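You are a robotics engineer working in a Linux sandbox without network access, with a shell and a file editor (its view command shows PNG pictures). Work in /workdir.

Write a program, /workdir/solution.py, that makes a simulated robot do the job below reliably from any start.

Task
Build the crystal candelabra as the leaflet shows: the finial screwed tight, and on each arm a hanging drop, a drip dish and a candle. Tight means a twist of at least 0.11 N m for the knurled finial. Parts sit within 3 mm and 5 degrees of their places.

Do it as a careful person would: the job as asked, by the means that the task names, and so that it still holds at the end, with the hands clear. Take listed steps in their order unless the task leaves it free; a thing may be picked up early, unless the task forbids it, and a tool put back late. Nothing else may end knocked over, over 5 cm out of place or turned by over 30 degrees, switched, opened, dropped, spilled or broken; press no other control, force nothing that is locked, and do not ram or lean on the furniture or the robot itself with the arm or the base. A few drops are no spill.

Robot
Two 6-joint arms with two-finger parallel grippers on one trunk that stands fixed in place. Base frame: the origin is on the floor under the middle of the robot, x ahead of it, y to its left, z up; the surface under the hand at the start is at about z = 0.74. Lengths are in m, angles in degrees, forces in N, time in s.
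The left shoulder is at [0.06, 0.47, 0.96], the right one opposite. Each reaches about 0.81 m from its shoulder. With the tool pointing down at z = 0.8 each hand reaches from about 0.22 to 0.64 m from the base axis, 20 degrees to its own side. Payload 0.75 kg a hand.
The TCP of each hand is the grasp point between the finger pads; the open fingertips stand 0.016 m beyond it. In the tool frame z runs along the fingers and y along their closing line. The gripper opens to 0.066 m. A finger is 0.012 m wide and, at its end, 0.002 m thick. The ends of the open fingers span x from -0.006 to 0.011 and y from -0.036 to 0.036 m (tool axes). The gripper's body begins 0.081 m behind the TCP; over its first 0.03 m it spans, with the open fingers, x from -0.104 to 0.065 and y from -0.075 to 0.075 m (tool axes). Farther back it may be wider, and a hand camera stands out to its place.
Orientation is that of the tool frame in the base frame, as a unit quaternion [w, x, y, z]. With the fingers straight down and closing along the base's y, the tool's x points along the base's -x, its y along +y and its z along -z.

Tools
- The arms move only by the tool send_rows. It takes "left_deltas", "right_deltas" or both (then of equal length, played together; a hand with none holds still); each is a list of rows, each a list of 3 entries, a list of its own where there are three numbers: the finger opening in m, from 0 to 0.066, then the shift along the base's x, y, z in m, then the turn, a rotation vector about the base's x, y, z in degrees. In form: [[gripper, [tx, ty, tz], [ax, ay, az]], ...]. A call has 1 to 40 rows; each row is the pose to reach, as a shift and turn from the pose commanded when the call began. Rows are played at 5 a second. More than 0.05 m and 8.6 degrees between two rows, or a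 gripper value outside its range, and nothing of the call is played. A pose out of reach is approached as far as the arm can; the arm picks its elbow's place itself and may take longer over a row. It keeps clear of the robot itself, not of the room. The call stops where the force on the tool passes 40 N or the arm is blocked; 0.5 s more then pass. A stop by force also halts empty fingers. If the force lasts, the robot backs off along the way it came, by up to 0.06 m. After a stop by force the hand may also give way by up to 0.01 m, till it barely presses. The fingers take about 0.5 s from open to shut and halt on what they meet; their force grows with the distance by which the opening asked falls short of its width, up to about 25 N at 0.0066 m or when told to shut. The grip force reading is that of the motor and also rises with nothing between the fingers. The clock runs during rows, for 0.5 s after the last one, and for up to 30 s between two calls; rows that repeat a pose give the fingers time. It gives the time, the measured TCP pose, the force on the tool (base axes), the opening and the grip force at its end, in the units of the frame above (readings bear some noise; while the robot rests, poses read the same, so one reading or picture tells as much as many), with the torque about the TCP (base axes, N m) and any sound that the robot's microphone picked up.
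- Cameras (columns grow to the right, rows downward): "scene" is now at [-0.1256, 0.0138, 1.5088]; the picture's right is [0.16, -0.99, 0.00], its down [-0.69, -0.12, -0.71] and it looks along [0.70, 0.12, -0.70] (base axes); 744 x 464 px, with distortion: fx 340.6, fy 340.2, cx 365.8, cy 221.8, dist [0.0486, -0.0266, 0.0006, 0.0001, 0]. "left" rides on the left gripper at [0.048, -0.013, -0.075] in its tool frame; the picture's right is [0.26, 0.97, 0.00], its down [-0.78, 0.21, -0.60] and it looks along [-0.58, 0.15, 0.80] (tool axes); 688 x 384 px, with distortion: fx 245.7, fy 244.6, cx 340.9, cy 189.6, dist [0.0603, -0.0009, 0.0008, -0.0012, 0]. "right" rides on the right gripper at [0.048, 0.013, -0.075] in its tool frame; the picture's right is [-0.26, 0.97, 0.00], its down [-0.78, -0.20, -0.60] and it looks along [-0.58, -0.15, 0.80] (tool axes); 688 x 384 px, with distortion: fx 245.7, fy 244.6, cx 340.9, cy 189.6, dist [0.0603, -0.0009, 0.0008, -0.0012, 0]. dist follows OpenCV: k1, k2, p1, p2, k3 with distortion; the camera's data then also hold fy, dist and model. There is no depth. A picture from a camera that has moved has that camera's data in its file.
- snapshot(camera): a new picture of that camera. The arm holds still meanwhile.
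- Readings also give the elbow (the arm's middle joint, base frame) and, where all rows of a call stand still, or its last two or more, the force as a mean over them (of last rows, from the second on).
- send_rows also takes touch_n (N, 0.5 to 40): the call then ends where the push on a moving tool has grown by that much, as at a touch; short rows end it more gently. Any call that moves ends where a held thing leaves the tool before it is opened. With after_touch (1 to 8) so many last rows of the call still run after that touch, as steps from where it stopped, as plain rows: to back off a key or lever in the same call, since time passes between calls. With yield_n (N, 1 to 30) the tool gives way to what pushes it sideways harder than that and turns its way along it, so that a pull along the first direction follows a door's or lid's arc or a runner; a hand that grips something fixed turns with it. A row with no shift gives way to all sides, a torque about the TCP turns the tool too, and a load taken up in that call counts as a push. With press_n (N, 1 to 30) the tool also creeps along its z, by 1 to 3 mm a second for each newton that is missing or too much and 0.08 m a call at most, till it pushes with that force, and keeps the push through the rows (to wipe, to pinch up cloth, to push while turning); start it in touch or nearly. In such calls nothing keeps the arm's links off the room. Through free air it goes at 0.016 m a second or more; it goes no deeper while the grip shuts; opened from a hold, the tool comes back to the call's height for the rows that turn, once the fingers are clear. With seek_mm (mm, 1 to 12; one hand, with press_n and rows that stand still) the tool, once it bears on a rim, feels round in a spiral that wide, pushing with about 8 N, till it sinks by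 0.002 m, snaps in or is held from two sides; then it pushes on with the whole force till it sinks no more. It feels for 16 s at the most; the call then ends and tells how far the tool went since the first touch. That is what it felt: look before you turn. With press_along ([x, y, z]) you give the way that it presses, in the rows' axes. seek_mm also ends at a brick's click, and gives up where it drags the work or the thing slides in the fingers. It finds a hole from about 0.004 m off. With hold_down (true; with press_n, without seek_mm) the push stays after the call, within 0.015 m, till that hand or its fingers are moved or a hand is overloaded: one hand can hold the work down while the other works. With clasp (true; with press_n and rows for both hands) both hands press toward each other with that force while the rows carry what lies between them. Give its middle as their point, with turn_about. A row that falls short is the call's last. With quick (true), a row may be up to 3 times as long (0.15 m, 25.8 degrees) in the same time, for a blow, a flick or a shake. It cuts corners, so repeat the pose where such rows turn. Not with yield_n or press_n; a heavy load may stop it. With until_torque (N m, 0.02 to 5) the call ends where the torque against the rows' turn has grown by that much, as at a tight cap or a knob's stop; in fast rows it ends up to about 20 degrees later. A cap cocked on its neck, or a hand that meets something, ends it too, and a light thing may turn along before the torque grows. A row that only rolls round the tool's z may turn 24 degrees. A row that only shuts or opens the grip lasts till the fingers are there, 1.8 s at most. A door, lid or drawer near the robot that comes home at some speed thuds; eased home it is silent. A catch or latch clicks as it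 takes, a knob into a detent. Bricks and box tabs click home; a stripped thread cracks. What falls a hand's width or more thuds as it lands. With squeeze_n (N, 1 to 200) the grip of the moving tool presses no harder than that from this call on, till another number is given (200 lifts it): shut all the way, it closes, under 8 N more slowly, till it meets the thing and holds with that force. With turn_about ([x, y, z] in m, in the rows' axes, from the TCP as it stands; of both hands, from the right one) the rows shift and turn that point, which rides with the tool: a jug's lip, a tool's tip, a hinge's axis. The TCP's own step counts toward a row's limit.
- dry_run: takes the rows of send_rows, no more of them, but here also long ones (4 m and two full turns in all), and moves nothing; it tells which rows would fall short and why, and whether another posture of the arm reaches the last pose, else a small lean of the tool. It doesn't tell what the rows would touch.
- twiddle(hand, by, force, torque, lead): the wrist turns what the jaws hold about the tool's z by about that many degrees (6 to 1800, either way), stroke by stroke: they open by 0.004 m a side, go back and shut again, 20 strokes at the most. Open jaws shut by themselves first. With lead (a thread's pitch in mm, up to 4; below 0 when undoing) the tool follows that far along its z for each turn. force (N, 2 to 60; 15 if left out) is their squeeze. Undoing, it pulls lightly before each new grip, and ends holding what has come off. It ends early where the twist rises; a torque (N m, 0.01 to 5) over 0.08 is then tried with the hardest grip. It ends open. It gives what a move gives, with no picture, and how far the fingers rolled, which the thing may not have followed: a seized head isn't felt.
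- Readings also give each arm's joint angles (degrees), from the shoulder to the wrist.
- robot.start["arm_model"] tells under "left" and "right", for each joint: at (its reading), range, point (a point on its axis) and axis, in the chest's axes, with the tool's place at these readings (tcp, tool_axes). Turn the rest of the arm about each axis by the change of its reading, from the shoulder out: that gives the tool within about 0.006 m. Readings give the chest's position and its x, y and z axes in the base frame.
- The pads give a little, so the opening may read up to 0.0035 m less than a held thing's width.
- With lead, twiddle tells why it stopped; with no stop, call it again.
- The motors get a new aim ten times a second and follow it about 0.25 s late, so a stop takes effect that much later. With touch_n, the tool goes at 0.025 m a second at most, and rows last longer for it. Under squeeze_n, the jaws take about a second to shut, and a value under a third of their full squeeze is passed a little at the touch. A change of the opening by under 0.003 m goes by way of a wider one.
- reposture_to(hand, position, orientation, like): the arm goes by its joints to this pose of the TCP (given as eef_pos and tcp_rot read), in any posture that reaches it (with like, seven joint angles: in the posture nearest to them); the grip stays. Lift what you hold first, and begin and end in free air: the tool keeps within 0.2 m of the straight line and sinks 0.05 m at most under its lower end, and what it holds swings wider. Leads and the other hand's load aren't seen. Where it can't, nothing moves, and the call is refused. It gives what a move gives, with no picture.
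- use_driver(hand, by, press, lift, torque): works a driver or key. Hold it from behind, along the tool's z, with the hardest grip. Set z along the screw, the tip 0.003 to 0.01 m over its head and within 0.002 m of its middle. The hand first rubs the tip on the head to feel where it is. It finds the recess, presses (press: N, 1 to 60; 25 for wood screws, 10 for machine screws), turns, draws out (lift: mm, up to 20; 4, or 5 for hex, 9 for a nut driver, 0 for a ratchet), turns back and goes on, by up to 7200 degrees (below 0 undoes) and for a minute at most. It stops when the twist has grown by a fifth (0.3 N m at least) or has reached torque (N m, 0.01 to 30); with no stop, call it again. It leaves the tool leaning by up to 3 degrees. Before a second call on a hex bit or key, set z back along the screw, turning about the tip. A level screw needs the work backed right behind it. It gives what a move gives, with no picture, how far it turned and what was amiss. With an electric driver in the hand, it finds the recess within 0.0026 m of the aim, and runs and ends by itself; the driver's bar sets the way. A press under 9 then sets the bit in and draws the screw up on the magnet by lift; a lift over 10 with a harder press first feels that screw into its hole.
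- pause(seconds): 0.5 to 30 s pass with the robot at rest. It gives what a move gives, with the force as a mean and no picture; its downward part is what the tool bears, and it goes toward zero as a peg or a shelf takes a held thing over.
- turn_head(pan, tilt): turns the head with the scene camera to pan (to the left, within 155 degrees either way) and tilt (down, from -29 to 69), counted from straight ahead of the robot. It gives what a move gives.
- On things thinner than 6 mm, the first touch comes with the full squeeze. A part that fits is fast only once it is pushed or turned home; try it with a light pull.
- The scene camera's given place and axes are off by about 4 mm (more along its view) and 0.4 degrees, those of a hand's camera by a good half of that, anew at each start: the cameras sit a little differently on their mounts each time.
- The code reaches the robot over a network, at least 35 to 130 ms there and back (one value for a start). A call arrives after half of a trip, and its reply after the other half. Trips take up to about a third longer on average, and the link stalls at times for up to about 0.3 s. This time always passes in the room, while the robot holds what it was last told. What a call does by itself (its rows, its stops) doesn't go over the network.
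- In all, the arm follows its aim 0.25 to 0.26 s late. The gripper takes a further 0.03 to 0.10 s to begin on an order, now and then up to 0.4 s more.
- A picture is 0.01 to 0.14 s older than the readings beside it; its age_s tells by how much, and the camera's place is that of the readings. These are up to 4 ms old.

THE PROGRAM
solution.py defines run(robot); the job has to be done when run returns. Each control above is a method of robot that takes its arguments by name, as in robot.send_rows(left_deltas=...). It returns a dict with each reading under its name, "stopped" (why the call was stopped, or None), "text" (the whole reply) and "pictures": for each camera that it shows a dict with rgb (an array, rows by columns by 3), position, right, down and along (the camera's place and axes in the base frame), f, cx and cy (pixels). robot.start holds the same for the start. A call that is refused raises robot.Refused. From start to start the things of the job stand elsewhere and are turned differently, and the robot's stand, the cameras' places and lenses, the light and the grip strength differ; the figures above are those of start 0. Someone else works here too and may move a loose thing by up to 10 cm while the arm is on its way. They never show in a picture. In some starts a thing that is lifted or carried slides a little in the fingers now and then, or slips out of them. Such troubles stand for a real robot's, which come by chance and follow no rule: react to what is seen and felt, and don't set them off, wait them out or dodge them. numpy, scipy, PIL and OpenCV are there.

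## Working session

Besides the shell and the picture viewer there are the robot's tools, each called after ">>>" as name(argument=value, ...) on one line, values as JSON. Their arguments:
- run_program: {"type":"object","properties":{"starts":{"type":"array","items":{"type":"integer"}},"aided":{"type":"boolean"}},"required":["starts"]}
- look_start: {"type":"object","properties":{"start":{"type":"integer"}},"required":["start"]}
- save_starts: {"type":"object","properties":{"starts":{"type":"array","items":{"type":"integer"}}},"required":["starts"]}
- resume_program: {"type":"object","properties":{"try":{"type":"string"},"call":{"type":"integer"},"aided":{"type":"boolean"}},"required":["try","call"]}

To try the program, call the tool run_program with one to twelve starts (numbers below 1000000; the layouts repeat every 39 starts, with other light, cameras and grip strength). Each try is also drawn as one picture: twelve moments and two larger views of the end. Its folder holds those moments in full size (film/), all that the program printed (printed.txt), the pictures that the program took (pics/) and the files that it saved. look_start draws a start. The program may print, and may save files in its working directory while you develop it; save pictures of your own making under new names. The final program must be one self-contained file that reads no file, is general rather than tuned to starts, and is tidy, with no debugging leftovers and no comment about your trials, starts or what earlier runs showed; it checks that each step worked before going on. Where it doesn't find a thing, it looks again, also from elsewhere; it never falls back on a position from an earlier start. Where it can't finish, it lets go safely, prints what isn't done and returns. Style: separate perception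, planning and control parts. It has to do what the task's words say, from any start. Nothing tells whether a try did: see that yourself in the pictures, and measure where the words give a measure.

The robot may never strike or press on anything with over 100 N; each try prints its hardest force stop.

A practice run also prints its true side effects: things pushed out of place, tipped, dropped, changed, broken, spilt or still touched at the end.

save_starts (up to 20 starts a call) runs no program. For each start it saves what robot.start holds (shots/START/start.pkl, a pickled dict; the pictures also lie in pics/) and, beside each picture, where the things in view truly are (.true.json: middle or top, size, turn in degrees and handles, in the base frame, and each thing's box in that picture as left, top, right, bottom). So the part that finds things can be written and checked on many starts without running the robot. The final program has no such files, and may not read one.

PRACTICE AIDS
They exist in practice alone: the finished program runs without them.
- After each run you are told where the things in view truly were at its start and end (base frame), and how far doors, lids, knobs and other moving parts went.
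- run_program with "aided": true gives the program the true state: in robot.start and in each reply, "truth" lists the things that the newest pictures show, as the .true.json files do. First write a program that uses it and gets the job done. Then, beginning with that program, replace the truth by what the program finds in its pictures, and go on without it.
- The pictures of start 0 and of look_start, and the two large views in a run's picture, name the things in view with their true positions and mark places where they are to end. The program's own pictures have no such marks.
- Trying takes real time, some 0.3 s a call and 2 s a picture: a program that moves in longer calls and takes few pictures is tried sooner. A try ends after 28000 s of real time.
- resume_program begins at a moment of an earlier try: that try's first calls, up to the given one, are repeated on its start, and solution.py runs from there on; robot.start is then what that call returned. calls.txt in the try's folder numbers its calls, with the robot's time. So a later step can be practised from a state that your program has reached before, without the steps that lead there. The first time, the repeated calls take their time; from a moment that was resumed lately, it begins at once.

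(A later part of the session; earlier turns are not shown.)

```bash
cd /workdir; cat src/70_skills.py
```

```text
# ======================================================================================================================
# Skills: looking, taking, passing on and putting
# ======================================================================================================================

LOOSE = spread_of([3, 3, 1], [2, 2, 4])  # how far a loose thing may have shifted unnoticed
SLIP = spread_of([2.5, 0.3, 2.5], [0.7, 6, 3])  # a held thing in the fingers
ROCKING, AT_REST = spread_of(0.3, [2.5, 1.2, 1.2]), spread_of([0.4, 0.4, 0.2], [0.9, 0.4, 0.5])  # an arm in its socket
SEATED = {kind: spread_of([0.7, 0.7, 1.5], 1.3) for kind in PARTS} | {ARM: AT_REST, DROP: spread_of([2.5, 0.7, 0.4], 1)}
HEAD_POSES = (7, 45), (0, 55), (22, 42), (-12, 42)
HEADROOM = 0.13  # the height of parts that have not been found yet
RELIEF = 6.5  # N of the stand's weight that a hand takes while it slides it
NECK = 0.0205  # the opening below which the stand's stem is about to slip out of the fingers
TORQUE = 0.17  # N m, for a finial that needs 0.11
HOVER = 0.004  # the gap from which a part starts to feel for its opening
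STRIDES = {COLUMN: 0.12, ARM: 0.007, DROP: 0.012, DISH: 0.03, CANDLE: 0.011}  # how far a part goes in between two looks
FEELS = {COLUMN: 2, FINIAL: 2, ARM: 2, DROP: 0.8, DISH: 1.6, CANDLE: 2}  # N, to find the opening
PUSHES = {COLUMN: 3, ARM: 3, DROP: 0.7, DISH: 2, CANDLE: 4.5}  # N, to seat the part


def parked(side):
    outward = -handedness(side)
    return joints_for(side, pose((0.26, 0.48 * outward, 1.1), about(Z, 10 * outward) @ about(Y, 170)))[0]


def spiral(way, radii):
    """Offsets that circle round a direction at these radii, nine to a turn."""
    return np.asarray(radii)[:, None] * turns_about(2, 40 * np.arange(len(radii)))[:, :, 0] @ aligning(Z, way).T


class Skills:
    """Each skill looks, plans and moves, checks its result, and raises a Setback if that is not as it should be."""

    def __init__(self, robot):
        self.rig = Rig(robot)
        self.world, self.hands, self.room = self.rig.world, self.rig.hands, Room()
        self.planner = Planner(self.world, self.room)
        self.lost_at = []

    def other(self, hand):
        return self.hands[self.planner.other(hand.limb).side]

    # Moving

    def go(self, hand, joints, opening=None):
        """Goes to a posture if there is a free way, and tells so; the empty fingers may change their opening meanwhile."""
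        path = self.planner.route(hand.limb, joints, max(hand.limb.opening, opening or 0))
        if path is not None:
            hand.opening = hand.opening if opening is None else opening
            hand.follow(path)
        return path is not None

    def park(self, *hands):
        for hand in 2 * hands:
            if np.abs(hand.limb.joints - parked(hand.side)).max() > 4:
                self.go(hand, parked(hand.side))

    def go_first(self, moves):
        """Makes the first of the moves, each (hand, tool frame, opening), that has a free way; returns its index."""
        for index, (hand, tool, opening) in enumerate(moves):
            if self.other(hand).load is None:
                self.park(self.other(hand))
            if self.go(hand, hand.limb.joints_for(tool)[0], opening):
                return index
        raise Setback("no arm finds a free way there")

    def go_and_see(self, hand, viewpoints):
        return any(self.go(hand, joints, WIDE_OPEN) for joints in viewpoints[:16:4])

    def approach(self, options):
        """Goes to the standoff of the first of the options, each (choice, body), that has a free way, and returns it."""
        options = options[:8]
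        try:
            return options[self.go_first([(self.hands[choice.limb.side], choice.standoff, choice.grasp.opening)
                                          for choice, _ in options])]
        except Setback:
            self.planner.failures += [(body.kind, choice.tool) for choice, body in options[::3]]
            raise

    def back_off(self, hand, shift):
        """A short straight retreat, as far as the arm gets."""
        for share in (1, 0.5):
            with suppress(Setback):
                return hand.slide(shifted(hand.limb.frame, share * shift), 0.014)
        hand.rest()

    # Looking

    def look(self, hand, *loose, pushed=None):
        """A picture from the hand's camera; held things, the named loose ones and a pushed arm may have shifted."""
        slacks = {body: LOOSE for body in loose}
        if pushed is not None and pushed.kind is ARM:
            slacks[pushed] = self.world.play(pushed, pushed.frame, ROCKING)
        slacks.update({body: self.world.play(body, body.parent.frame @ pose(PAD), SLIP) for body in self.world.bodies
                       if isinstance(body.parent, Limb)})
        return self.world.observe(self.rig.picture(hand.side), slacks)

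    def overview(self):
        self.park(*self.hands.values())
        return self.world.observe(self.rig.picture("scene"))

    def inspect(self, point, distance, count, sights, *loose):
        """Pictures of a point from directions that are not among the earlier sights."""
        pictures = []
        for hand in sorted(self.hands.values(), key=lambda hand: length(shoulder(hand.side) - point)):
            while len(pictures) < count and hand.load is None:
                self.park(self.other(hand))
                if not self.go_and_see(hand, self.planner.lookouts(hand.limb, point, distance, sights)):
                    break
                pictures.append(self.look(hand, *loose))
                sights.append(unit(point - self.world.cameras[hand.side].frame[:3, 3]))
        return pictures

    def examine(self, body):
        """Close pictures from three sides settle which way round a loose part lies."""
        pictures = self.inspect(body.middle, 0.18, 3, [], body)
        if pictures and not Search(self.world, pictures, [body]).reconsider_loose(body):
            self.lose(body, "is not where it seemed to be")
        body.sure = True

    def wake(self):
        """Lifts the arms out of the head camera's view, and finds the boards and the stand."""
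        for side, hand in self.hands.items():
            self.world.observe_fingers(Picture(side, self.rig.robot.start["pictures"][side], self.world.postures()))
        for side, hand in self.hands.items():
            hand.follow([np.clip(hand.limb.joints - [0, 25, 0, 0, 0, 0], JOINT_LOW, JOINT_HIGH)])
            hand.jump(parked(side))
            self.room.cover(hand.limb.spheres(hand.limb.joints, WIDE_OPEN)[0])
        for pan, tilt in HEAD_POSES:
            self.rig.call("turn_head", pan=pan, tilt=tilt)
            self.world.cameras.pop("scene", None)
            picture = self.rig.picture("scene")
            view = self.world.view(picture)
            boards = find_boards(view)
            if boards:
                break
        else:
            raise Setback("the two boards are not to be seen")
        self.room.leaflet = find_leaflet(view)
        for kind, frame in boards:
            self.world.add(kind, frame, spread_of([8, 8, 0.3], [0.1, 0.1, 2]))
        stand = self.world.add(STAND, find_stand(view), spread_of([8, 8, 0.3], [0.1, 0.1, 5]))
        stand.local = stand.local @ pose(turn=about(Z, socket_turn([view], stand)[0]))
        self.world.observe(picture)
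        self.cover()
        return picture

    def cover(self):
        for body in self.world.bodies:
            self.room.cover(apply(body.frame, body.kind.mesh.vertices * ((2.5, 2.5, 1) if body.kind is STAND else 1)))

    def survey(self):
        """Pictures that cover the boards and the table beside them."""
        pictures = []
        for board, outward in zip(self.world.all(ARM_BOARD) + self.world.all(CANDLE_BOARD), (Y, -Y)):
            middle, sights = board.frame[:3, 3] + 0.03 * Z, []
            for offset in (0.1 * outward - 0.05 * X, 0.1 * outward + 0.07 * X, 0.05 * X - 0.04 * outward, -0.07 * X):
                pictures += self.inspect(middle + offset, 0.31, 1, sights)
        return pictures

    def hunt(self, pictures):
        """Looks for missing parts: where they were lost, then all over, then wherever their colour shows."""
        missing = lambda: any(self.world.missing(kind) for kind in PARTS)
        self.room.floor, visited = TABLE + HEADROOM, []
        try:
            pictures = pictures or [self.overview()]
            for point in self.lost_at:
                pictures += self.inspect(np.r_[point[:2], TABLE + 0.03], 0.28, 3, [])
            if self.lost_at:
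                Search(self.world, pictures).run(0.62)
            if missing():
                pictures += self.survey()
            for enough in (0.62, 0.6, 0.58, 0.56, 0.53, 0.5):
                search = Search(self.world, pictures[:1] + pictures[1:][-14:])
                search.run(enough)
                if not missing():
                    break
                spots = [spot for spot in search.unexplained() if sum(length(spot - old) < 0.05 for old in visited) < 2]
                if spots:
                    visited.append(min(spots, key=lambda spot: sum(length(spot - old) < 0.05 for old in visited)))
                    pictures += self.inspect(np.r_[visited[-1][:2], TABLE + 0.03], 0.24, 3, [])
        finally:
            self.room.floor, self.lost_at = TABLE, []
            self.cover()

    def lose(self, body, why):
        self.forget(body)
        raise Setback(f"the {body.kind.name} {why}")

    def forget(self, body):
        """A part is gone from its place; the stand is kept, as it is never far."""
        if body.kind is not STAND:
            self.lost_at.append(body.middle)
            self.world.remove(body)

    # Taking

    def close_in(self, hand, body, choice):
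        """From the standoff, brings the fingers round the body as it is seen from there, and shuts them."""
        relative = inverse(body.frame) @ choice.tool
        try:
            for back, tolerance in ((0.022, 0.003), (0, 0.0012)):
                self.look(hand, body)
                if body.misses and body.parent is None:
                    self.lose(body, "is no longer where it was")
                tool = body.frame @ relative
                if length((tool - choice.tool)[:3, 3]) > 0.012 or abs((tool - choice.tool)[2, 2]) > 0.15:
                    raise Setback(f"the {body.kind.name} does not lie as expected")
                hand.slide(backed(tool, back, choice.way), 0.012)
                hand.settle(backed(tool, back, choice.way), tolerance)
            hand.grip(0)
            if not -2 < (hand.limb.opening - choice.grasp.width) / body.kind.leeway < 1:
                raise Setback(f"the fingers missed the {body.kind.name}")
        except Setback:
            if body in self.world.bodies:
                self.planner.failures.append((body.kind, choice.tool))
                body.sure = False
            self.let_go(hand, choice.grasp.opening, choice.way)
            raise
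        hand.grasp, hand.width, hand.troubles = choice.grasp, hand.limb.opening, 0

    def let_go(self, hand, opening, way=Z):
        hand.rest()
        hand.grip(opening)
        self.back_off(hand, -0.05 * hand.limb.frame[:3, :3] @ way)

    def seize(self, options):
        """Grips a thing by the first of these ways that is open; returns the hand and the choice."""
        choice, body = self.approach(options)
        hand = self.hands[choice.limb.side]
        self.close_in(hand, body, choice)
        if body.kind is not STAND:
            self.world.grip(hand.limb, body, choice.grasp)
        return hand, choice

    def take(self, bodies, seats):
        """Picks up one of the loose parts, in a way that suits one of the seats."""
        hand, _ = self.seize(self.planner.best_picks(bodies, seats))
        hand.slide(shifted(hand.limb.frame, LIFT * Z))
        self.check_load(hand)

    def check_load(self, hand, witness=None, pushed=None):
        """Makes sure that the hand still holds its part, and sees how it lies in the fingers, where it may have swung."""
        body = hand.load
        if hand.limb.opening < 0.004:
            self.lose(body, "has left the fingers")
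        pictures = [self.look(each, pushed=pushed) for each in (hand, witness) if each is not None]
        if body.misses and not any(body in picture.made_out for picture in pictures):
            pad, closing = apply(hand.limb.frame, PAD), hand.limb.frame[:3, 1]
            swings = [turned_about(body.frame, about(closing, angle), pad) for angle in range(-90, 91, 10)]
            Search(self.world, pictures, [body]).reconsider(body, swings)

    def pass_on(self, giver, choice, tool):
        """Holds the part out at this tool frame, and lets the other hand take it."""
        taker, body = self.other(giver), giver.load
        relative = inverse(tool @ body.local) @ choice.tool
        self.go_first([(giver, tool, None)])
        self.check_load(giver)
        choice.tool = body.frame @ relative
        self.seize([(choice, body)])
        self.let_go(giver, min(giver.width + SPARE, WIDE_OPEN))
        self.check_load(taker, giver)
        self.park(giver)

    # Putting

    def set_down(self, hand, choices=None):
        """Puts the held part on the first of the resting places that has a free way."""
        body, choices = hand.load, choices or self.planner.resting_places(hand.limb, hand.load)
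        place = choices[self.go_first([(hand, shifted(choice.tool, LIFT * Z), None) for choice in choices])].tool @ body.local
        hand.slide(shifted(place, 0.008 * Z) @ inverse(body.local))
        self.check_load(hand)
        hand.slide(shifted(place, -0.001 * Z) @ inverse(body.local), 0.003)
        self.world.attach(body, None)
        self.world.loosen(body, LOOSE)
        body.sure = False
        self.let_go(hand, min(hand.width + SPARE, WIDE_OPEN))
        self.look(hand, body)
        self.cover()

    def put(self, hand, choices):
        """Brings the held part onto the first of the seats that has a free way, and lets go of it."""
        placings = [Placing(hand.load, choice.seat, choice.tool) for choice in choices]
        index = self.go_first([(hand, placing.tool(short_of(hand.load.kind, WAITING)), None) for placing in placings])
        self.work_in(hand, placings[index], True)

    def mend(self, seat, removable):
        """Grips a part that is not home on its seat, and works it in again."""
        seat.mendings += 1
        hand, _ = self.seize(self.planner.mendings(seat))
        placing, seat.part = Placing(seat.part, seat, hand.limb.frame), None
        self.work_in(hand, placing, removable)

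    def work_in(self, hand, placing, removable):
        """Seats the held part under the eye of the other hand. If that fails, a removable part is taken back out."""
        try:
            if self.go_and_see(self.other(hand), self.planner.side_views(hand.limb, placing)):
                placing.witness = self.other(hand)
            self.watch(hand, placing)
            if not placing.entered and removable:
                self.enter(hand, placing)
            if placing.body.kind is not FINIAL:
                self.insert(hand, placing)
        except Setback:
            placing.seat.penalty += 0.5
            if hand.load is None:
                raise
            if removable:
                self.withdraw(hand, placing)
                raise
        self.leave(hand, placing)

    def leave(self, hand, placing):
        """Lets go of a part on its seat, and looks at it."""
        body, seat, kind = placing.body, placing.seat, placing.body.kind
        short = max(-placing.offset @ way_in(kind) - 0.001, 0)
        self.world.attach(body, seat.base)
        self.world.place(body, seat.rest @ pose(-short * way_in(kind)), SEATED[kind], TIPS[kind] * (kind is DROP))
        seat.part, body.misses = body, 0
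        self.unburden(seat.base)
        self.let_go(hand, min(hand.width + SPARE, WIDE_OPEN))
        pictures = [self.look(each, body) for each in (hand, placing.witness) if each is not None]
        seat.done = any(body in picture.made_out for picture in pictures) and not body.misses and seat.filled

    def unburden(self, base):
        """An arm that is no longer pushed falls back to its rest."""
        if base.kind is ARM:
            self.world.place(base, min([socket @ DROOP for socket in SOCKETS], key=lambda rest: length(rest - base.local)), AT_REST)

    def watch(self, hand, placing, pushing=False):
        """A look at the held part and its seat."""
        self.check_load(hand, placing.witness, placing.seat.base if pushing else None)
        if placing.seat.base.root.misses > 1:
            raise Setback("the stand is no longer where it was")
        if placing.body.misses > 3:
            raise Setback(f"the {placing.body.kind.name} does not show in the fingers")

    def withdraw(self, hand, placing):
        """Takes the held part back along its way in."""
        kind = placing.body.kind
        if kind is DROP:
            self.back_off(hand, (WAYS_IN[kind][0, 2] - placing.offset[2]) * Z)
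        self.back_off(hand, -placing.way * max(placing.depth + WAITING, 0))
        self.unburden(placing.seat.base)

    def enter(self, hand, placing):
        """Sets the part's leading end on its opening with a light push, and circles until it has slipped in."""
        kind, drift = placing.body.kind, np.zeros(3)
        for attempt in range(5):
            if placing.depth > -HOVER / 2:
                hand.slide(shifted(hand.limb.frame, -(max(placing.depth, 0.002) + HOVER) * placing.way))
                self.unburden(placing.seat.base)
            hand.slide(placing.tool(short_of(kind, HOVER)))
            self.watch(hand, placing)
            if length(placing.aside) > 0.002:
                hand.slide(placing.tool(short_of(kind, HOVER)))
            descent = [placing.tool(short_of(kind, gap)) for gap in np.linspace(HOVER, 0, 4)[1:]]
            radii = np.r_[0, np.linspace(0.6, 2.8 + 0.4 * attempt, 31), 1.5, 0] * MM
            tools = descent + list(shifted(descent[-1], spiral(placing.way, radii) - drift))
            forces = FEELS[kind] * np.r_[0, 0, 0, np.linspace(0.75, 1.25, 32), 1.5, 1.75] * (1 + attempt / 8)
            hand.press(tools, placing.tip, np.outer(forces, placing.way))
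            self.watch(hand, placing, True)
            if placing.entered:
                return
            drift = np.clip(drift + 0.6 * placing.aside, -0.003, 0.003)
        raise Setback(f"the {kind.name} does not find its opening")

    def insert(self, hand, placing):
        """Works the part in stride by stride, circling a little so that it does not jam, and pushes it onto its seat."""
        kind, stalls = placing.body.kind, 0
        full = length(np.subtract(*WAYS_IN[kind]))
        while True:
            start = min(placing.depth, full - 0.002)
            goal = full if full - start < 1.3 * STRIDES[kind] else start + STRIDES[kind]
            depths = np.linspace(start, goal, 10 + int((goal - start) / 0.006) + 9 * stalls)
            tools = np.array([placing.tool(short_of(kind, -depth)) for depth in depths])
            radii = (1.2 + 0.6 * stalls) * MM * np.minimum(np.arange(len(depths))[::-1] / 2, 1)
            forces = np.linspace(0.75 * FEELS[kind], PUSHES[kind] if goal == full else FEELS[kind], len(depths)) * (1 + stalls / 2)
            hand.press(shifted(tools, spiral(placing.way, radii)), placing.tip, np.outer(forces, placing.way))
            self.watch(hand, placing, True)
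            stalls += placing.depth < start + 0.3 * (goal - start)
            if placing.depth > full - 0.0018 or stalls > 1 and placing.depth > full - 0.005:
                break
            if stalls > 2 or length(placing.aside) > 0.009:
                raise Setback(f"the {kind.name} sticks on its way in")
        if kind is DROP:
            self.hang(hand, placing)

    def hang(self, hand, placing):
        """Lowers a drop onto its fork, against the end of the slot."""
        for attempt in range(3):
            tools = [placing.tool(height * Z) for height in np.linspace(max(placing.offset[2], 0.002), 0, 7)]
            hand.press(tools, placing.tip, (0.5 + 0.2 * attempt) * (placing.way - np.outer(np.linspace(0, 1, 7) ** 3, Z)))
            self.watch(hand, placing, True)
            if placing.offset[0] < 0.0012 and placing.offset[2] < 0.0025 and placing.body.frame[2, 2] > 0.99:
                return
        if placing.offset[0] > 0.005 or placing.offset[2] > 0.005:
            raise Setback("the drop does not come to hang")

    def screw(self, seat):
        """Runs the finial down with a light grip, stroke by stroke, and tightens it with a hard one."""
        finial, down = seat.part, False
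        choice, _ = self.approach([(choice, finial) for choice in self.planner.screwings(finial)])
        hand = self.hands[choice.limb.side]
        try:
            self.look(hand, finial)
            hand.slide(backed(choice.tool, 0.015))
            self.look(hand, finial)
            if finial.misses > 1:
                raise Setback("the finial is not on the rod")
            hand.slide(choice.tool)
            half = self.planner.roll_range(hand.limb, [finial])
            for _ in range(int(THREAD / PITCH * 1.6 * 180 / half) + 4):
                stopped = self.stroke(hand, finial, half, down)
                if down and stopped:
                    seat.local = shifted(SEATS[FINIAL], -THREAD * Z)
                    self.world.place(finial, shifted(finial.local, (seat.local - finial.local)[:3, 3] / 2), SEATED[FINIAL])
                    return
                down = stopped
            raise Setback("the finial does not get tight")
        finally:
            seat.done = False
            self.let_go(hand, 0.045)

    def stroke(self, hand, finial, half, hard):
        """Rolls the open hand back, grips the finial and turns it on; returns whether its twist stopped the hand."""
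        place = finial.parent.frame @ pose(finial.local[2, 3] * Z)
        joints = hand.limb.joints_for(place @ SCREWING.frame)[0]
        hand.follow([np.r_[joints[:5], -half * handedness(hand.side)]])
        hand.settle(pose(apply(place, SCREWING.frame[:3, 3]), aligning(hand.limb.frame[:3, 2], -place[:3, 2])
                         @ hand.limb.frame[:3, :3]), 0.0012, 0.007 * Z, Z)
        hand.grip(0, squeeze_n=200 if hard else 7)
        gripped, start = hand.limb.opening > SCREWING.width - 0.005, hand.limb.joints[5]
        stopped = hand.roll(min(2 * half, 78), 2, until_torque=TORQUE) if hard else hand.roll(2 * half, until_torque=0.07)
        height = finial.local[2, 3] - PITCH * abs(hand.limb.joints[5] - start) / 360
        finial.local = pose(max(height, SEATS[FINIAL][2, 3] - THREAD) * Z)
        hand.rest()
        hand.grip(0.045, squeeze_n=200)
        if not gripped:
            raise Setback("the fingers missed the finial")
        return stopped is not None

    def confirm(self, seat):
        """Looks from several sides whether the part sits where it belongs; one that has come off counts as loose or lost."""
        body, sights = seat.part, []
        pictures = self.inspect(body.middle, 0.2, 2, sights, body)
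        if body.misses or not seat.filled:
            pictures += self.inspect(body.middle, 0.18, 2, sights, body)
        found, search = not body.misses, Search(self.world, pictures, [body])
        if not found:
            rest = seat.base.frame @ seat.rest
            found = search.reconsider(body, [rest, *search.lookalikes(body.kind, rest)[:1]])
        if not found or seat.empty:
            seat.part, body.sure = None, True
            self.world.attach(body, None)
            if not found:
                self.lose(body, "has come off")
            raise Setback(f"the {body.kind.name} is not on its seat")
        return seat.filled

    def slide_stand(self, stand, goal, holds):
        """Draws the stand over the table by its stem."""
        hand, choice = self.seize(holds)
        held, pull = hand.limb.frame, 0.5 * DRAG
        stem = apply(inverse(held), apply(stand.frame @ choice.grasp.frame, PAD))
        try:
            for _ in range(16):
                here = apply(hand.limb.frame, stem)
                rest = (goal[:3, 3] - here) * [1, 1, 0]
                step = unit(rest) * min(length(rest), 0.02)
                if length(rest) < 0.007 or pull > 1.4 * DRAG or hand.limb.opening < NECK:
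                    break
                if hand.haul(shifted(held, (here + step - apply(held, stem)) * [1, 1, 0]), pull * unit(rest) + RELIEF * Z):
                    break
                pull += 5 * np.clip(0.8 - (apply(hand.limb.frame, stem) - here) @ step / (step @ step), -0.6, 1)
        finally:
            hand.rest()
            stand.local = pose(np.r_[apply(hand.limb.frame, stem)[:2], stand.local[2, 3]], stand.local[:3, :3])
            self.world.loosen(stand, spread_of([6, 6, 0.01], [0.01, 0.01, 10]))
            stand.misses, self.planner.site = 1, None
            self.let_go(hand, choice.grasp.opening)
            self.find_turn(stand, self.overview())

    def find_turn(self, stand, picture):
        view = self.world.view(picture)
        arms = [body for body in self.world.all(ARM) if body.parent is stand]
        stand.local = stand.local @ pose(turn=about(Z, arms_turn(view, stand, arms) if arms else socket_turn([view], stand)[0]))
        self.world.loosen(stand, spread_of([2, 2, 0.01], [0.01, 0.01, 4]))
        self.world.observe(picture)
        self.cover()

    def find_stand_again(self, stand):
        """The stand has been moved: finds it roughly so that the arms can get clear, and then well."""
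        for picture in (lambda: self.rig.picture("scene"), self.overview):
            picture = picture()
            view = self.world.view(picture, [body for body in self.world.bodies if body.root is stand])
            stand.local = pose(find_stand(view)[:3, 3], stand.local[:3, :3])
            self.world.loosen(stand, spread_of([8, 8, 0.01], [0.01, 0.01, 1]))
            self.find_turn(stand, picture)
```

```bash
cd /workdir; cat src/80_job.py; cat dev/tail.py; cat dev/fin.py; ls runs/023_start9
```

```text
# ======================================================================================================================
# The job
# ======================================================================================================================


class Job:
    """The leaflet's steps in their order. Each move is chosen anew from what is then known, so a setback undoes little."""
    SETBACKS, MOVES = 16, 70  # allowed between two parts that get done
    MENDINGS = 3  # allowed for one seat

    def __init__(self, robot):
        self.skills = Skills(robot)
        self.world, self.planner = self.skills.world, self.skills.planner
        self.known_seats, self.slides = {}, 0
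        self.passes = self.relays = 0  # hand-overs since the part was taken up, and times that it was set down again
        self.site_ready = self.tight = self.checked = False

    @property
    def stand(self):
        return self.world.all(STAND)[0]

    def seats(self, kind):
        bases = [self.stand] if kind in (COLUMN, FINIAL, ARM) else [seat.part for seat in self.seats(ARM) if seat.part]
        places = SOCKETS if kind is ARM else [SEATS[kind]]
        return [seat for base in bases
                for seat in self.known_seats.setdefault((kind, base), [Seat(kind, base, place) for place in places])]

    def undone(self):
        """How many parts of each kind are not known to sit right."""
        counts = {kind: kind.count - sum(seat.done for seat in self.seats(kind)) if self.world.all(STAND) else kind.count
                  for kind in PARTS}
        counts[FINIAL] |= not self.tight
        return {kind: count for kind, count in counts.items() if count}

    def holder(self):
        return next((hand for hand in self.skills.hands.values() if hand.load is not None), None)

    def build(self):
        least, moves, setbacks = np.inf, 0, 0
        while self.undone() or not self.checked:
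            if sum(self.undone().values()) < least:
                least, moves, setbacks, self.relays = sum(self.undone().values()), 0, 0, 0
            if moves == self.MOVES or setbacks == self.SETBACKS:
                raise Setback("the next step failed too often")
            moves += 1
            try:
                self.take_stock()
                self.move()
            except (Setback, np.linalg.LinAlgError) as setback:
                print(f"Trying again, as {setback}.")
                setbacks += 1
                for hand in self.skills.hands.values():
                    hand.troubles += 1

    def take_stock(self):
        """Notices parts that have left a hand or a seat and things that were moved, and looks for lost ones."""
        for hand in self.skills.hands.values():
            if hand.load is not None and hand.limb.opening < hand.width - 0.002:
                self.skills.check_load(hand)
        if self.stand.misses:
            self.skills.find_stand_again(self.stand)
            self.planner.site, self.site_ready = None, False
        for body in self.planner.loose(*PARTS):
            if body.misses > 1:
                self.skills.forget(body)
        if self.skills.lost_at and self.holder() is None:
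            self.skills.hunt([])
        if self.planner.site is None:
            self.planner.site = self.planner.stand_goal(self.stand)

    def move(self):
        if not self.site_ready:
            self.prepare_site()
        elif self.undone():
            self.work_on(next(iter(self.undone())))
        else:
            self.check_all()

    def prepare_site(self):
        """One move toward having the stand where the hands reach all round it, with no parts lying under its arms."""
        planner, stand = self.planner, self.stand
        if self.slides > 5 or length((planner.site - stand.frame)[:2, 3]) < 0.009:
            planner.site = stand.frame
        obstacles = planner.in_the_way(stand, planner.site) or planner.overshadowed()
        if planner.site is stand.frame and not obstacles:
            self.site_ready = True
        elif self.holder() is not None:
            self.skills.set_down(self.holder())
        elif obstacles := obstacles or planner.hindrances(lambda solids: min_cost(planner.stand_holds(stand, solids)), [stand]):
            self.fetch(obstacles[:1], [])
        else:
            self.slides += 1
            self.skills.slide_stand(stand, planner.site, planner.stand_holds(stand, planner.solids()))

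    def work_on(self, kind):
        """One move toward getting a kind of part mounted."""
        hand, free = self.holder(), [seat for seat in self.seats(kind) if seat.part is None]
        doubtful = [seat for seat in self.seats(kind) if seat.part is not None and not seat.done]
        if hand is not None and hand.load.kind is kind and free and hand.load.misses <= 3:
            self.deliver(hand, free)
        elif hand is not None:
            self.skills.set_down(hand)
        elif doubtful:
            self.settle(doubtful[0])
        elif not free:
            self.skills.screw(self.seats(FINIAL)[0])
            self.tight = True
        elif self.planner.loose(kind):
            self.fetch(self.planner.loose(kind), free)
        else:
            self.skills.hunt([])
            if not self.planner.loose(kind):
                raise Setback(f"no loose {kind.name} was in sight")

    def fetch(self, bodies, seats):
        """Takes up one of these parts, or first one that is in their way; before that, makes sure how they lie."""
        hindrances = all(body.sure for body in bodies) and self.planner.hindering(bodies)
        if hindrances:
            bodies, seats = hindrances[-1:], []
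        if all(body.sure for body in bodies):
            self.passes = 0
            self.skills.take(bodies, seats)
        else:
            self.skills.examine(next(body for body in bodies if not body.sure))

    def deliver(self, hand, seats):
        """Puts the held part in, or changes the grasp on it by a hand-over or by way of the table, whichever is cheapest."""
        planner, limb, body = self.planner, hand.limb, hand.load
        choices = planner.deliveries(limb, body, hand.grasp, seats)
        direct = choices[0].cost + 1.5 * hand.troubles if choices else np.inf
        passing, plan = HANDOVER_COST - 1 + 1.5 * self.passes, None
        if direct > passing + 2:
            worth = planner.worth(body.kind, seats, planner.solids(limb), 1)[planner.other(limb)]
            plan = planner.handover(limb, body, worth) if direct > passing + 1 + worth.min() or not choices else None
        passing += plan[0].cost if plan else np.inf
        places = planner.resting_places(limb, body, seats) if min(direct, passing) > RELAY_COST + 3 * self.relays else []
        if places and places[0].cost + 2 + 3 * self.relays < min(direct, passing):
            self.relays += 1
            self.skills.set_down(hand, places)
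        elif passing < direct:
            self.passes += 1
            self.skills.pass_on(hand, *plan)
        else:
            self.skills.put(hand, choices)

    def settle(self, seat):
        """Looks again at a part that was not seen to sit right, and works it in again if need be."""
        if self.skills.confirm(seat) or seat.kind is FINIAL and not self.tight:
            seat.done = True
        elif seat.mendings == self.MENDINGS:
            print(f"A {seat.kind.name} goes in no farther; it may not sit quite right.")
            seat.done = True
        elif seat.kind is FINIAL:
            seat.mendings, seat.done, self.tight = seat.mendings + 1, True, False
        else:
            above = self.seats(PARTS[PARTS.index(seat.kind) + 1]) if seat.kind in (COLUMN, ARM, DISH) else []
            self.skills.mend(seat, not any(other.part for other in above))

    def check_all(self):
        """A last look round the candelabra; whatever does not show where it belongs gets a closer one."""
        for arm in [seat.part for seat in self.seats(ARM)]:
            seats = [seat for kind in PARTS for seat in self.seats(kind) if arm in (seat.base, seat.part)]
            self.skills.inspect(apply(arm.frame, SEATS[DISH][:3, 3]), 0.22, 2, [], *[seat.part for seat in seats])
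            for seat in seats:
                seat.done = seat.mendings == self.MENDINGS or seat.filled and not seat.part.misses
        self.checked = True

    def wind_up(self):
        """Sets down what is still held, and takes both hands clear."""
        for _ in range(4):
            with suppress(Setback):
                if self.holder() is not None:
                    self.skills.set_down(self.holder())
        with suppress(Setback):
            self.skills.park(*self.skills.hands.values())


def run(robot):
    job = Job(robot)
    try:
        job.skills.hunt([job.skills.wake()])
        job.build()
        print("The candelabra is built.")
    except Setback as setback:
        print(f"Stopped, as {setback}. Not done:", ", ".join(f"{count} x {kind.name}" for kind, count in job.undone().items()))
    job.wind_up()


# ---- development only ----
import pickle, time, traceback, sys, io, os, functools
_LOG = open("log.txt", "w") if "OFFLINE" not in globals() else sys.stdout
np.set_printoptions(precision=1, suppress=True, linewidth=200)
def LOG(*a):
    print(f"[{REC.count if REC else 0}]", *a, file=_LOG, flush=True)
REC = None
MAXCALLS, MAXWALL = 1400, 5400
class Rec:
    def __init__(s, r, count=0):
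        s._r = r; s.start = r.start; s.Refused = r.Refused; s.count = count; s.file = open("calls.pkl", "wb"); s.last = r.start
        pickle.dump(("start", {"count": count}, r.start), s.file); s.truth = {}; s.first = count; s.t0 = time.time()
    def __getattr__(s, n):
        def f(**k):
            s.count += 1
            if s.count - s.first > MAXCALLS or time.time() - s.t0 > MAXWALL: raise TimeoutError('budget')
            try: out = getattr(s._r, n)(**k)
            except s.Refused as e:
                LOG("REFUSED", n, e); pickle.dump((n, k, str(e)), s.file); raise
            slim = dict(out); slim["pictures"] = {c: {a: b for a, b in d.items() if a != "rgb"} for c, d in (out.get("pictures") or {}).items()}
            pickle.dump((n, k, slim), s.file); s.file.flush()
            if n != "snapshot": s.last = out
            if out.get("truth"): s.truth = out["truth"]
            if out.get("stopped"): LOG("stopped:", out["stopped"])
            for line in out.get("text", "").splitlines():
                if "sound" in line.lower() or "heard" in line.lower(): LOG("SOUND", line[:200])
            return out
        return f
class _P(pickle.Pickler):
    def persistent_id(s, o):
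        if o is REC: return "REC"
        if isinstance(o, Picture): return "None"
        if isinstance(o, (Kind, type)):
            for n, v in globals().items():
                if v is o and (isinstance(o, Kind) or o.__module__ == __name__) and n[0].isupper(): return n
class _U(pickle.Unpickler):
    def persistent_load(s, n): return globals().get(n)
def mm(v): return (np.asarray(v) * 1e3).round(1).tolist()
def short(b): return f"{b.kind.name.replace('candle board', 'CB').replace('arm board', 'AB')[:4]}{b.slots.start // 6}"
def brief(a):
    if isinstance(a, Hand): return a.side
    if isinstance(a, Body): return short(a)
    if isinstance(a, Kind): return a.name
    if isinstance(a, Placing): return short(a.body)
    if isinstance(a, Seat): return short(a.part) if a.part else ""
    if isinstance(a, Choice) and a.grasp is None: return f"<rest c{a.cost:.1f} at{a.tool[:3, 3].round(3).tolist()}>"
    if isinstance(a, Choice): return f"<{a.limb.side} c{a.cost:.1f} w{a.grasp.width*1e3:.0f} h{a.grasp.handicap} lean{angle_between(a.grasp.frame[:3, 2], -Z):.0f} tool{angle_between(a.tool[:3, 2], -Z):.0f} at{a.tool[:3, 3].round(3).tolist()}{' TIGHT' * (a.grasp.spare < .018)}{' ABOVE' * (a.way is not Z)}>"
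    if isinstance(a, list) and a and isinstance(a[0], Choice): return brief(a[0])
    if isinstance(a, list) and a and isinstance(a[0], Body): return str([short(b) for b in a])
    return ""
def traced(cls, *names):
    for n in names:
        def w(self, *a, _f=getattr(cls, n), _n=n, **k):
            LOG(">", _n, *[brief(x) for x in a], f"cpu{time.process_time():.0f}"); return _f(self, *a, **k)
        setattr(cls, n, w)
def after(cls, n):
    def deco(g):
        f = getattr(cls, n)
        def w(self, *a, **k):
            out = f(self, *a, **k); g(self, out, *a); return out
        setattr(cls, n, w)
    return deco
traced(Skills, "take", "close_in", "put", "insert", "screw", "pass_on", "slide_stand", "set_down", "hunt", "leave", "find_stand_again", "inspect", "mend", "hang", "confirm", "examine")
_FITS = []
@after(World, "measure")
def _(w, out, view, body, *a):
    fit, sound = out, out is not None and out.sound
    if fit is not None and (sound or fit.points > 25):
        _FITS.append(f"{'' if sound else '!'}{short(body)}:{fit.support*100:.0f}" + (f"/c{fit.colour*100:.0f}/s{fit.surprise:.0f}/n{fit.points}" if not sound else f"({length(fit.step[:3])*1e3:.1f},{np.degrees(length(fit.step[3:])):.0f})" if length(fit.step[:3]) > 0.001 or isinstance(body.parent, Limb) else ""))
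@after(World, "observe")
def _(w, out, picture, *a):
    LOG("  look", picture.camera, *_FITS); _FITS.clear()
    if "HOOK" in globals(): HOOK(w, picture)
@after(Search, "move")
def _(s, out, body, fit):
    LOG("  found", short(body), apply(fit.frame, body.kind.mesh.middle).round(3).tolist(), f"tilt{angle_between(fit.frame[:3, 2], Z):.0f} s{fit.support:.2f} c{fit.colour:.2f} n{fit.points}")
_RANK = []
@after(Search, "ranked")
def _(s, out, *a): _RANK[:] = out
@after(Search, "reconsider")
def _(s, out, body, *a): LOG("  reconsider", short(body), out, [f"w{v.weight:.2f} m{v.merit:.2f} tilt{angle_between(v.fit.frame[:3, 2], Z):.0f}" for v in _RANK[:6]])
@after(Planner, "side_views")
def _(p, out, worker, placing):
    if len(out):
        eye = apply(p.other(worker).linkage(out[0])[0], p.world.cameras[p.other(worker).side].local[:3, 3]); ray = apply(placing.tool(short_of(placing.body.kind, 0)), placing.tip) - eye
        LOG("  witness", len(out), f"dist {length(ray):.2f} way {angle_between(ray, placing.way):.0f} own {angle_between(ray, placing.body.middle - p.world.cameras[worker.side].frame[:3, 3]):.0f}")
    else: LOG("  witness NONE")
@after(Planner, "route")
def _(p, out, limb, *a):
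    if out is None: LOG("  no route", limb.side)
@after(Hand, "slide")
def _(h, out, tool, *a):
    e = difference(h.limb.frame, tool); LOG("  slide err", mm(e[:3]), f"{np.degrees(length(e[3:])):.1f}deg F", REC.last.get(h.side + "_wrist_force"))
@after(Hand, "haul")
def _(h, out, tool, force):
    LOG("  haul", force, "lag", mm(difference(forward(h.side, h.command - h.aim(h.limb.joints) + h.limb.joints), forward(h.side, h.limb.joints))[:3]), "at", mm(h.limb.frame[:3, 3]), "F", REC.last.get(h.side + "_wrist_force"), "open", mm(h.limb.opening))
@after(Hand, "grip")
def _(h, out, opening):
    LOG("  grip", mm(opening), "->", mm(h.limb.opening), REC.last.get(h.side + "_grasp_force"))
@after(Planner, "stand_goal")
def _(p, out, stand):
    LOG("stand at", mm(stand.frame[:2, 3]), "goal", None if out is None else mm(out[:2, 3]))
def _seat(seat):
    if seat.part: LOG("  seated?", short(seat.part), mm(seat.misfit[0]), f"lean {seat.misfit[1]:.1f} misses", seat.part.misses, seat.filled)
@after(Skills, "leave")
def _(s, out, hand, p): _seat(p.seat)
@after(Skills, "confirm")
def _(s, out, seat): _seat(seat)
@after(Job, "check_all")
def _(job, out): [_seat(seat) for kind in PARTS for seat in job.seats(kind)]
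_init = Setback.__init__
JOB = None
_job_init = Job.__init__
def _j(job, *a):
    global JOB
    _job_init(job, *a); JOB = job
Job.__init__ = _j
def _i(s, *a):
    LOG("SETBACK", *a); _init(s, *a)
    if "OFFLINE" not in globals() and JOB is not None:
        os.makedirs("ck", exist_ok=True); _P(open(f"ck/s{REC.count}.pkl", "wb")).dump(JOB)
Setback.__init__ = _i
def print(*a, _p=print, **k):
    if "file" in k: _p(*a, **k)
_stock = Job.take_stock
def _t(job):
    if "OFFLINE" not in globals():
        os.makedirs("ck", exist_ok=True); _P(open(f"ck/{REC.count}.pkl", "wb")).dump(job); LOG("checkpoint")
    _stock(job)
Job.take_stock = _t
RESUME, UNTIL = None, None
def steps(job):
    if UNTIL: job.undone = lambda f=job.undone: {k: n for k, n in f().items() if PARTS.index(k) < PARTS.index(UNTIL)}; job.checked = True
    job.build()
def run(robot):
    global REC, JOB
    REC = Rec(robot, RESUME[1] if RESUME else 0)
    job = None
    try:
        if RESUME: job = JOB = _U(open(f"/workdir/runs/{RESUME[0]}/ck/{RESUME[1]}.pkl", "rb")).load()
        else:
            job = Job(REC); job.skills.hunt([job.skills.wake()])
        steps(job)
        end = "ok"
    except Exception as e:
        LOG(traceback.format_exc()); end = repr(e)[:100]
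    try: job.wind_up(); REC.snapshot(camera="scene")
    except Exception as e: LOG(traceback.format_exc())
    LOG("END", end, f"cpu{time.process_time():.0f}"); sys.stdout.write(end + "\n")
def truth_of(name): return [(t["centre"], t["yaw"], t["tilt"]) for t in REC.truth if name in t["name"]]
@after(Hand, "roll")
def _(h, out, degrees, *a):
    LOG("  roll", round(degrees), "q7", round(h.limb.joints[5], 1), "T", REC.last.get(h.side + "_torque"), "F", REC.last.get(h.side + "_wrist_force"), "open", mm(h.limb.opening), truth_of("finial"))
@after(Hand, "press")
def _(h, out, tools, *a):
    e = difference(h.limb.frame, tools[-1]); LOG("  press err", mm(e[:3]), f"{np.degrees(length(e[3:])):.1f}deg F", REC.last.get(h.side + "_wrist_force"))
@after(Skills, "watch")
def _(s, out, hand, p, *a):
    e = inverse(p.seat.frame) @ p.body.frame
    LOG("  WATCH", short(p.body), "MISSES" * p.body.misses, "offset", mm(p.offset), "depth", mm(p.depth), "tilt", np.degrees(rotation_vector(aligning(Z, e[:3, 2]) if p.body.kind.round else e[:3, :3])).round(1).tolist())
"""python dev/fin.py RUNPREFIX : last true offsets of mounted parts from their nominal places"""
import sys; sys.path.insert(0,'/workdir/dev')
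from lib import *
def report(r):
    C=load_calls(r); last={}
    for i,(n,k,o) in enumerate(C):
        if not isinstance(o,dict) or not o.get('truth'): continue
        T=o['truth']; T=T['things'] if isinstance(T,dict) else T
        st=[t for t in T if 'stand' in t['name']]
        if not st: continue
        S=truth_frame(st[0])[1]
        for t in T:
            if t['name'] not in NAMES or NAMES[t['name']] not in PARTS: continue
            K=NAMES[t['name']]; mid=np.array([0,0,.061]) if K is CANDLE else K.mesh.middle
            places=[S@SEATS[K]] if K in (COLUMN,FINIAL) else [S@s@(np.eye(4) if K is ARM else SEATS[K]) for s in SOCKETS]
            for j,P in enumerate(places):
                e=apply(inverse(P),np.array(t['centre']))-mid
                if length(e)<0.012: last[K.name,j]=(np.rint(e*1e3).astype(int).tolist(),t['tilt'])+((round(wrapped(t['yaw']-heading(P[:3,0]))),) if K is ARM else ())
    print(r,' '.join(f"\n  {K.name[:4]} "+' '.join(str(v).replace(' ','') for (n,j),v in sorted(last.items()) if n==K.name) if K in (COLUMN,ARM) else K.name[:4]+' '+' '.join(str(v).replace(' ','') for (n,j),v in sorted(last.items()) if n==K.name) for K in PARTS).replace('\n ',''))
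for r in sorted(glob.glob(f'/workdir/runs/{sys.argv[1]}*')): report(r.split('/')[-1])
calls.pkl
calls.txt
ck
film
film.png
log.txt
pics
printed.txt
solution.py
```

```bash
cd /workdir; for s in 6 14 19 61 39 68 25 9 3 59 56 51; do echo "== $s"; grep -E "SETBACK|END|SOUND|stopped|REFUSED" runs/023_start$s/log.txt | grep -v "torque\|twist" | cut -c1-110 | awk '{k=$0; sub(/^\[[0-9]+\] /,"",k); if(k==p){n++}else{if(p!="")print f, (n>1?"x"n:""); f=$0;p=k;n=1}} END{print f,(n>1?"x"n:"")}' | head -40; done
```

```text
== 6
[437] SETBACK the right arm cannot reach along the line 
[755] END ok cpu186 
== 14
[451] SETBACK the dish is no longer where it was 
[743] END ok cpu204 
== 19
[449] SETBACK the fingers missed the drop 
[725] END ok cpu156 
== 61
[765] END ok cpu188 
== 39
[87] SETBACK the finial is no longer where it was 
[733] END ok cpu185 
== 68
[151] SETBACK the left arm cannot reach along the line 
[166] SETBACK the finial does not show in the fingers 
[326] SETBACK the arm has left the fingers 
[327] stopped: stopped in row 1 (left hand): the held thing left the tool; the commanded pose is now the measu 
[328] SETBACK the left arm stopped: stopped in row 1 (left hand): the held thing left the tool; the commanded  
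[585] SETBACK the drop does not find its opening 
[970] END ok cpu222 
== 25
[52] stopped: stopped in row 3 (left hand): the held thing left the tool; the commanded pose is now the measur 
[100] SETBACK the finial is no longer where it was 
[327] SETBACK the arm does not find its opening x2
[428] SETBACK the left arm cannot reach along the line 
[505] SETBACK the arm does not find its opening 
[524] SETBACK the arm does not show in the fingers 
[598] SETBACK the arm does not find its opening x2
[673] SETBACK the left arm cannot reach along the line 
[685] SETBACK the fingers missed the arm x2
[780] SETBACK the arm does not find its opening 
[822] SETBACK the left arm cannot reach along the line 
[1109] SETBACK the dish is no longer where it was 
[1343] END ok cpu304 
== 9
[301] SETBACK the arm does not find its opening 
[501] SETBACK the drop does not find its opening x4
[1012] END ok cpu244 
== 3
[278] SETBACK the arm does not find its opening 
[509] SETBACK the right arm cannot reach along the line x2
[529] SETBACK the drop is not where it seemed to be 
[545] SETBACK no arm finds a free way there x14
[545] SETBACK the next step failed too often 
[547] END Setback('the next step failed too often') cpu160 
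== 59
[434] SETBACK the drop does not find its opening x17
[1242] SETBACK the next step failed too often 
[1254] END Setback('the next step failed too often') cpu311 
== 56
[404] SETBACK the right arm cannot reach along the line x5
[460] SETBACK the drop does not find its opening x19
[1402] END TimeoutError('budget') cpu354 
== 51
[486] SETBACK the dish is no longer where it was 
[555] SETBACK no arm finds a free way there x16
[555] SETBACK the next step failed too often 
[558] END Setback('the next step failed too often') cpu152 
```

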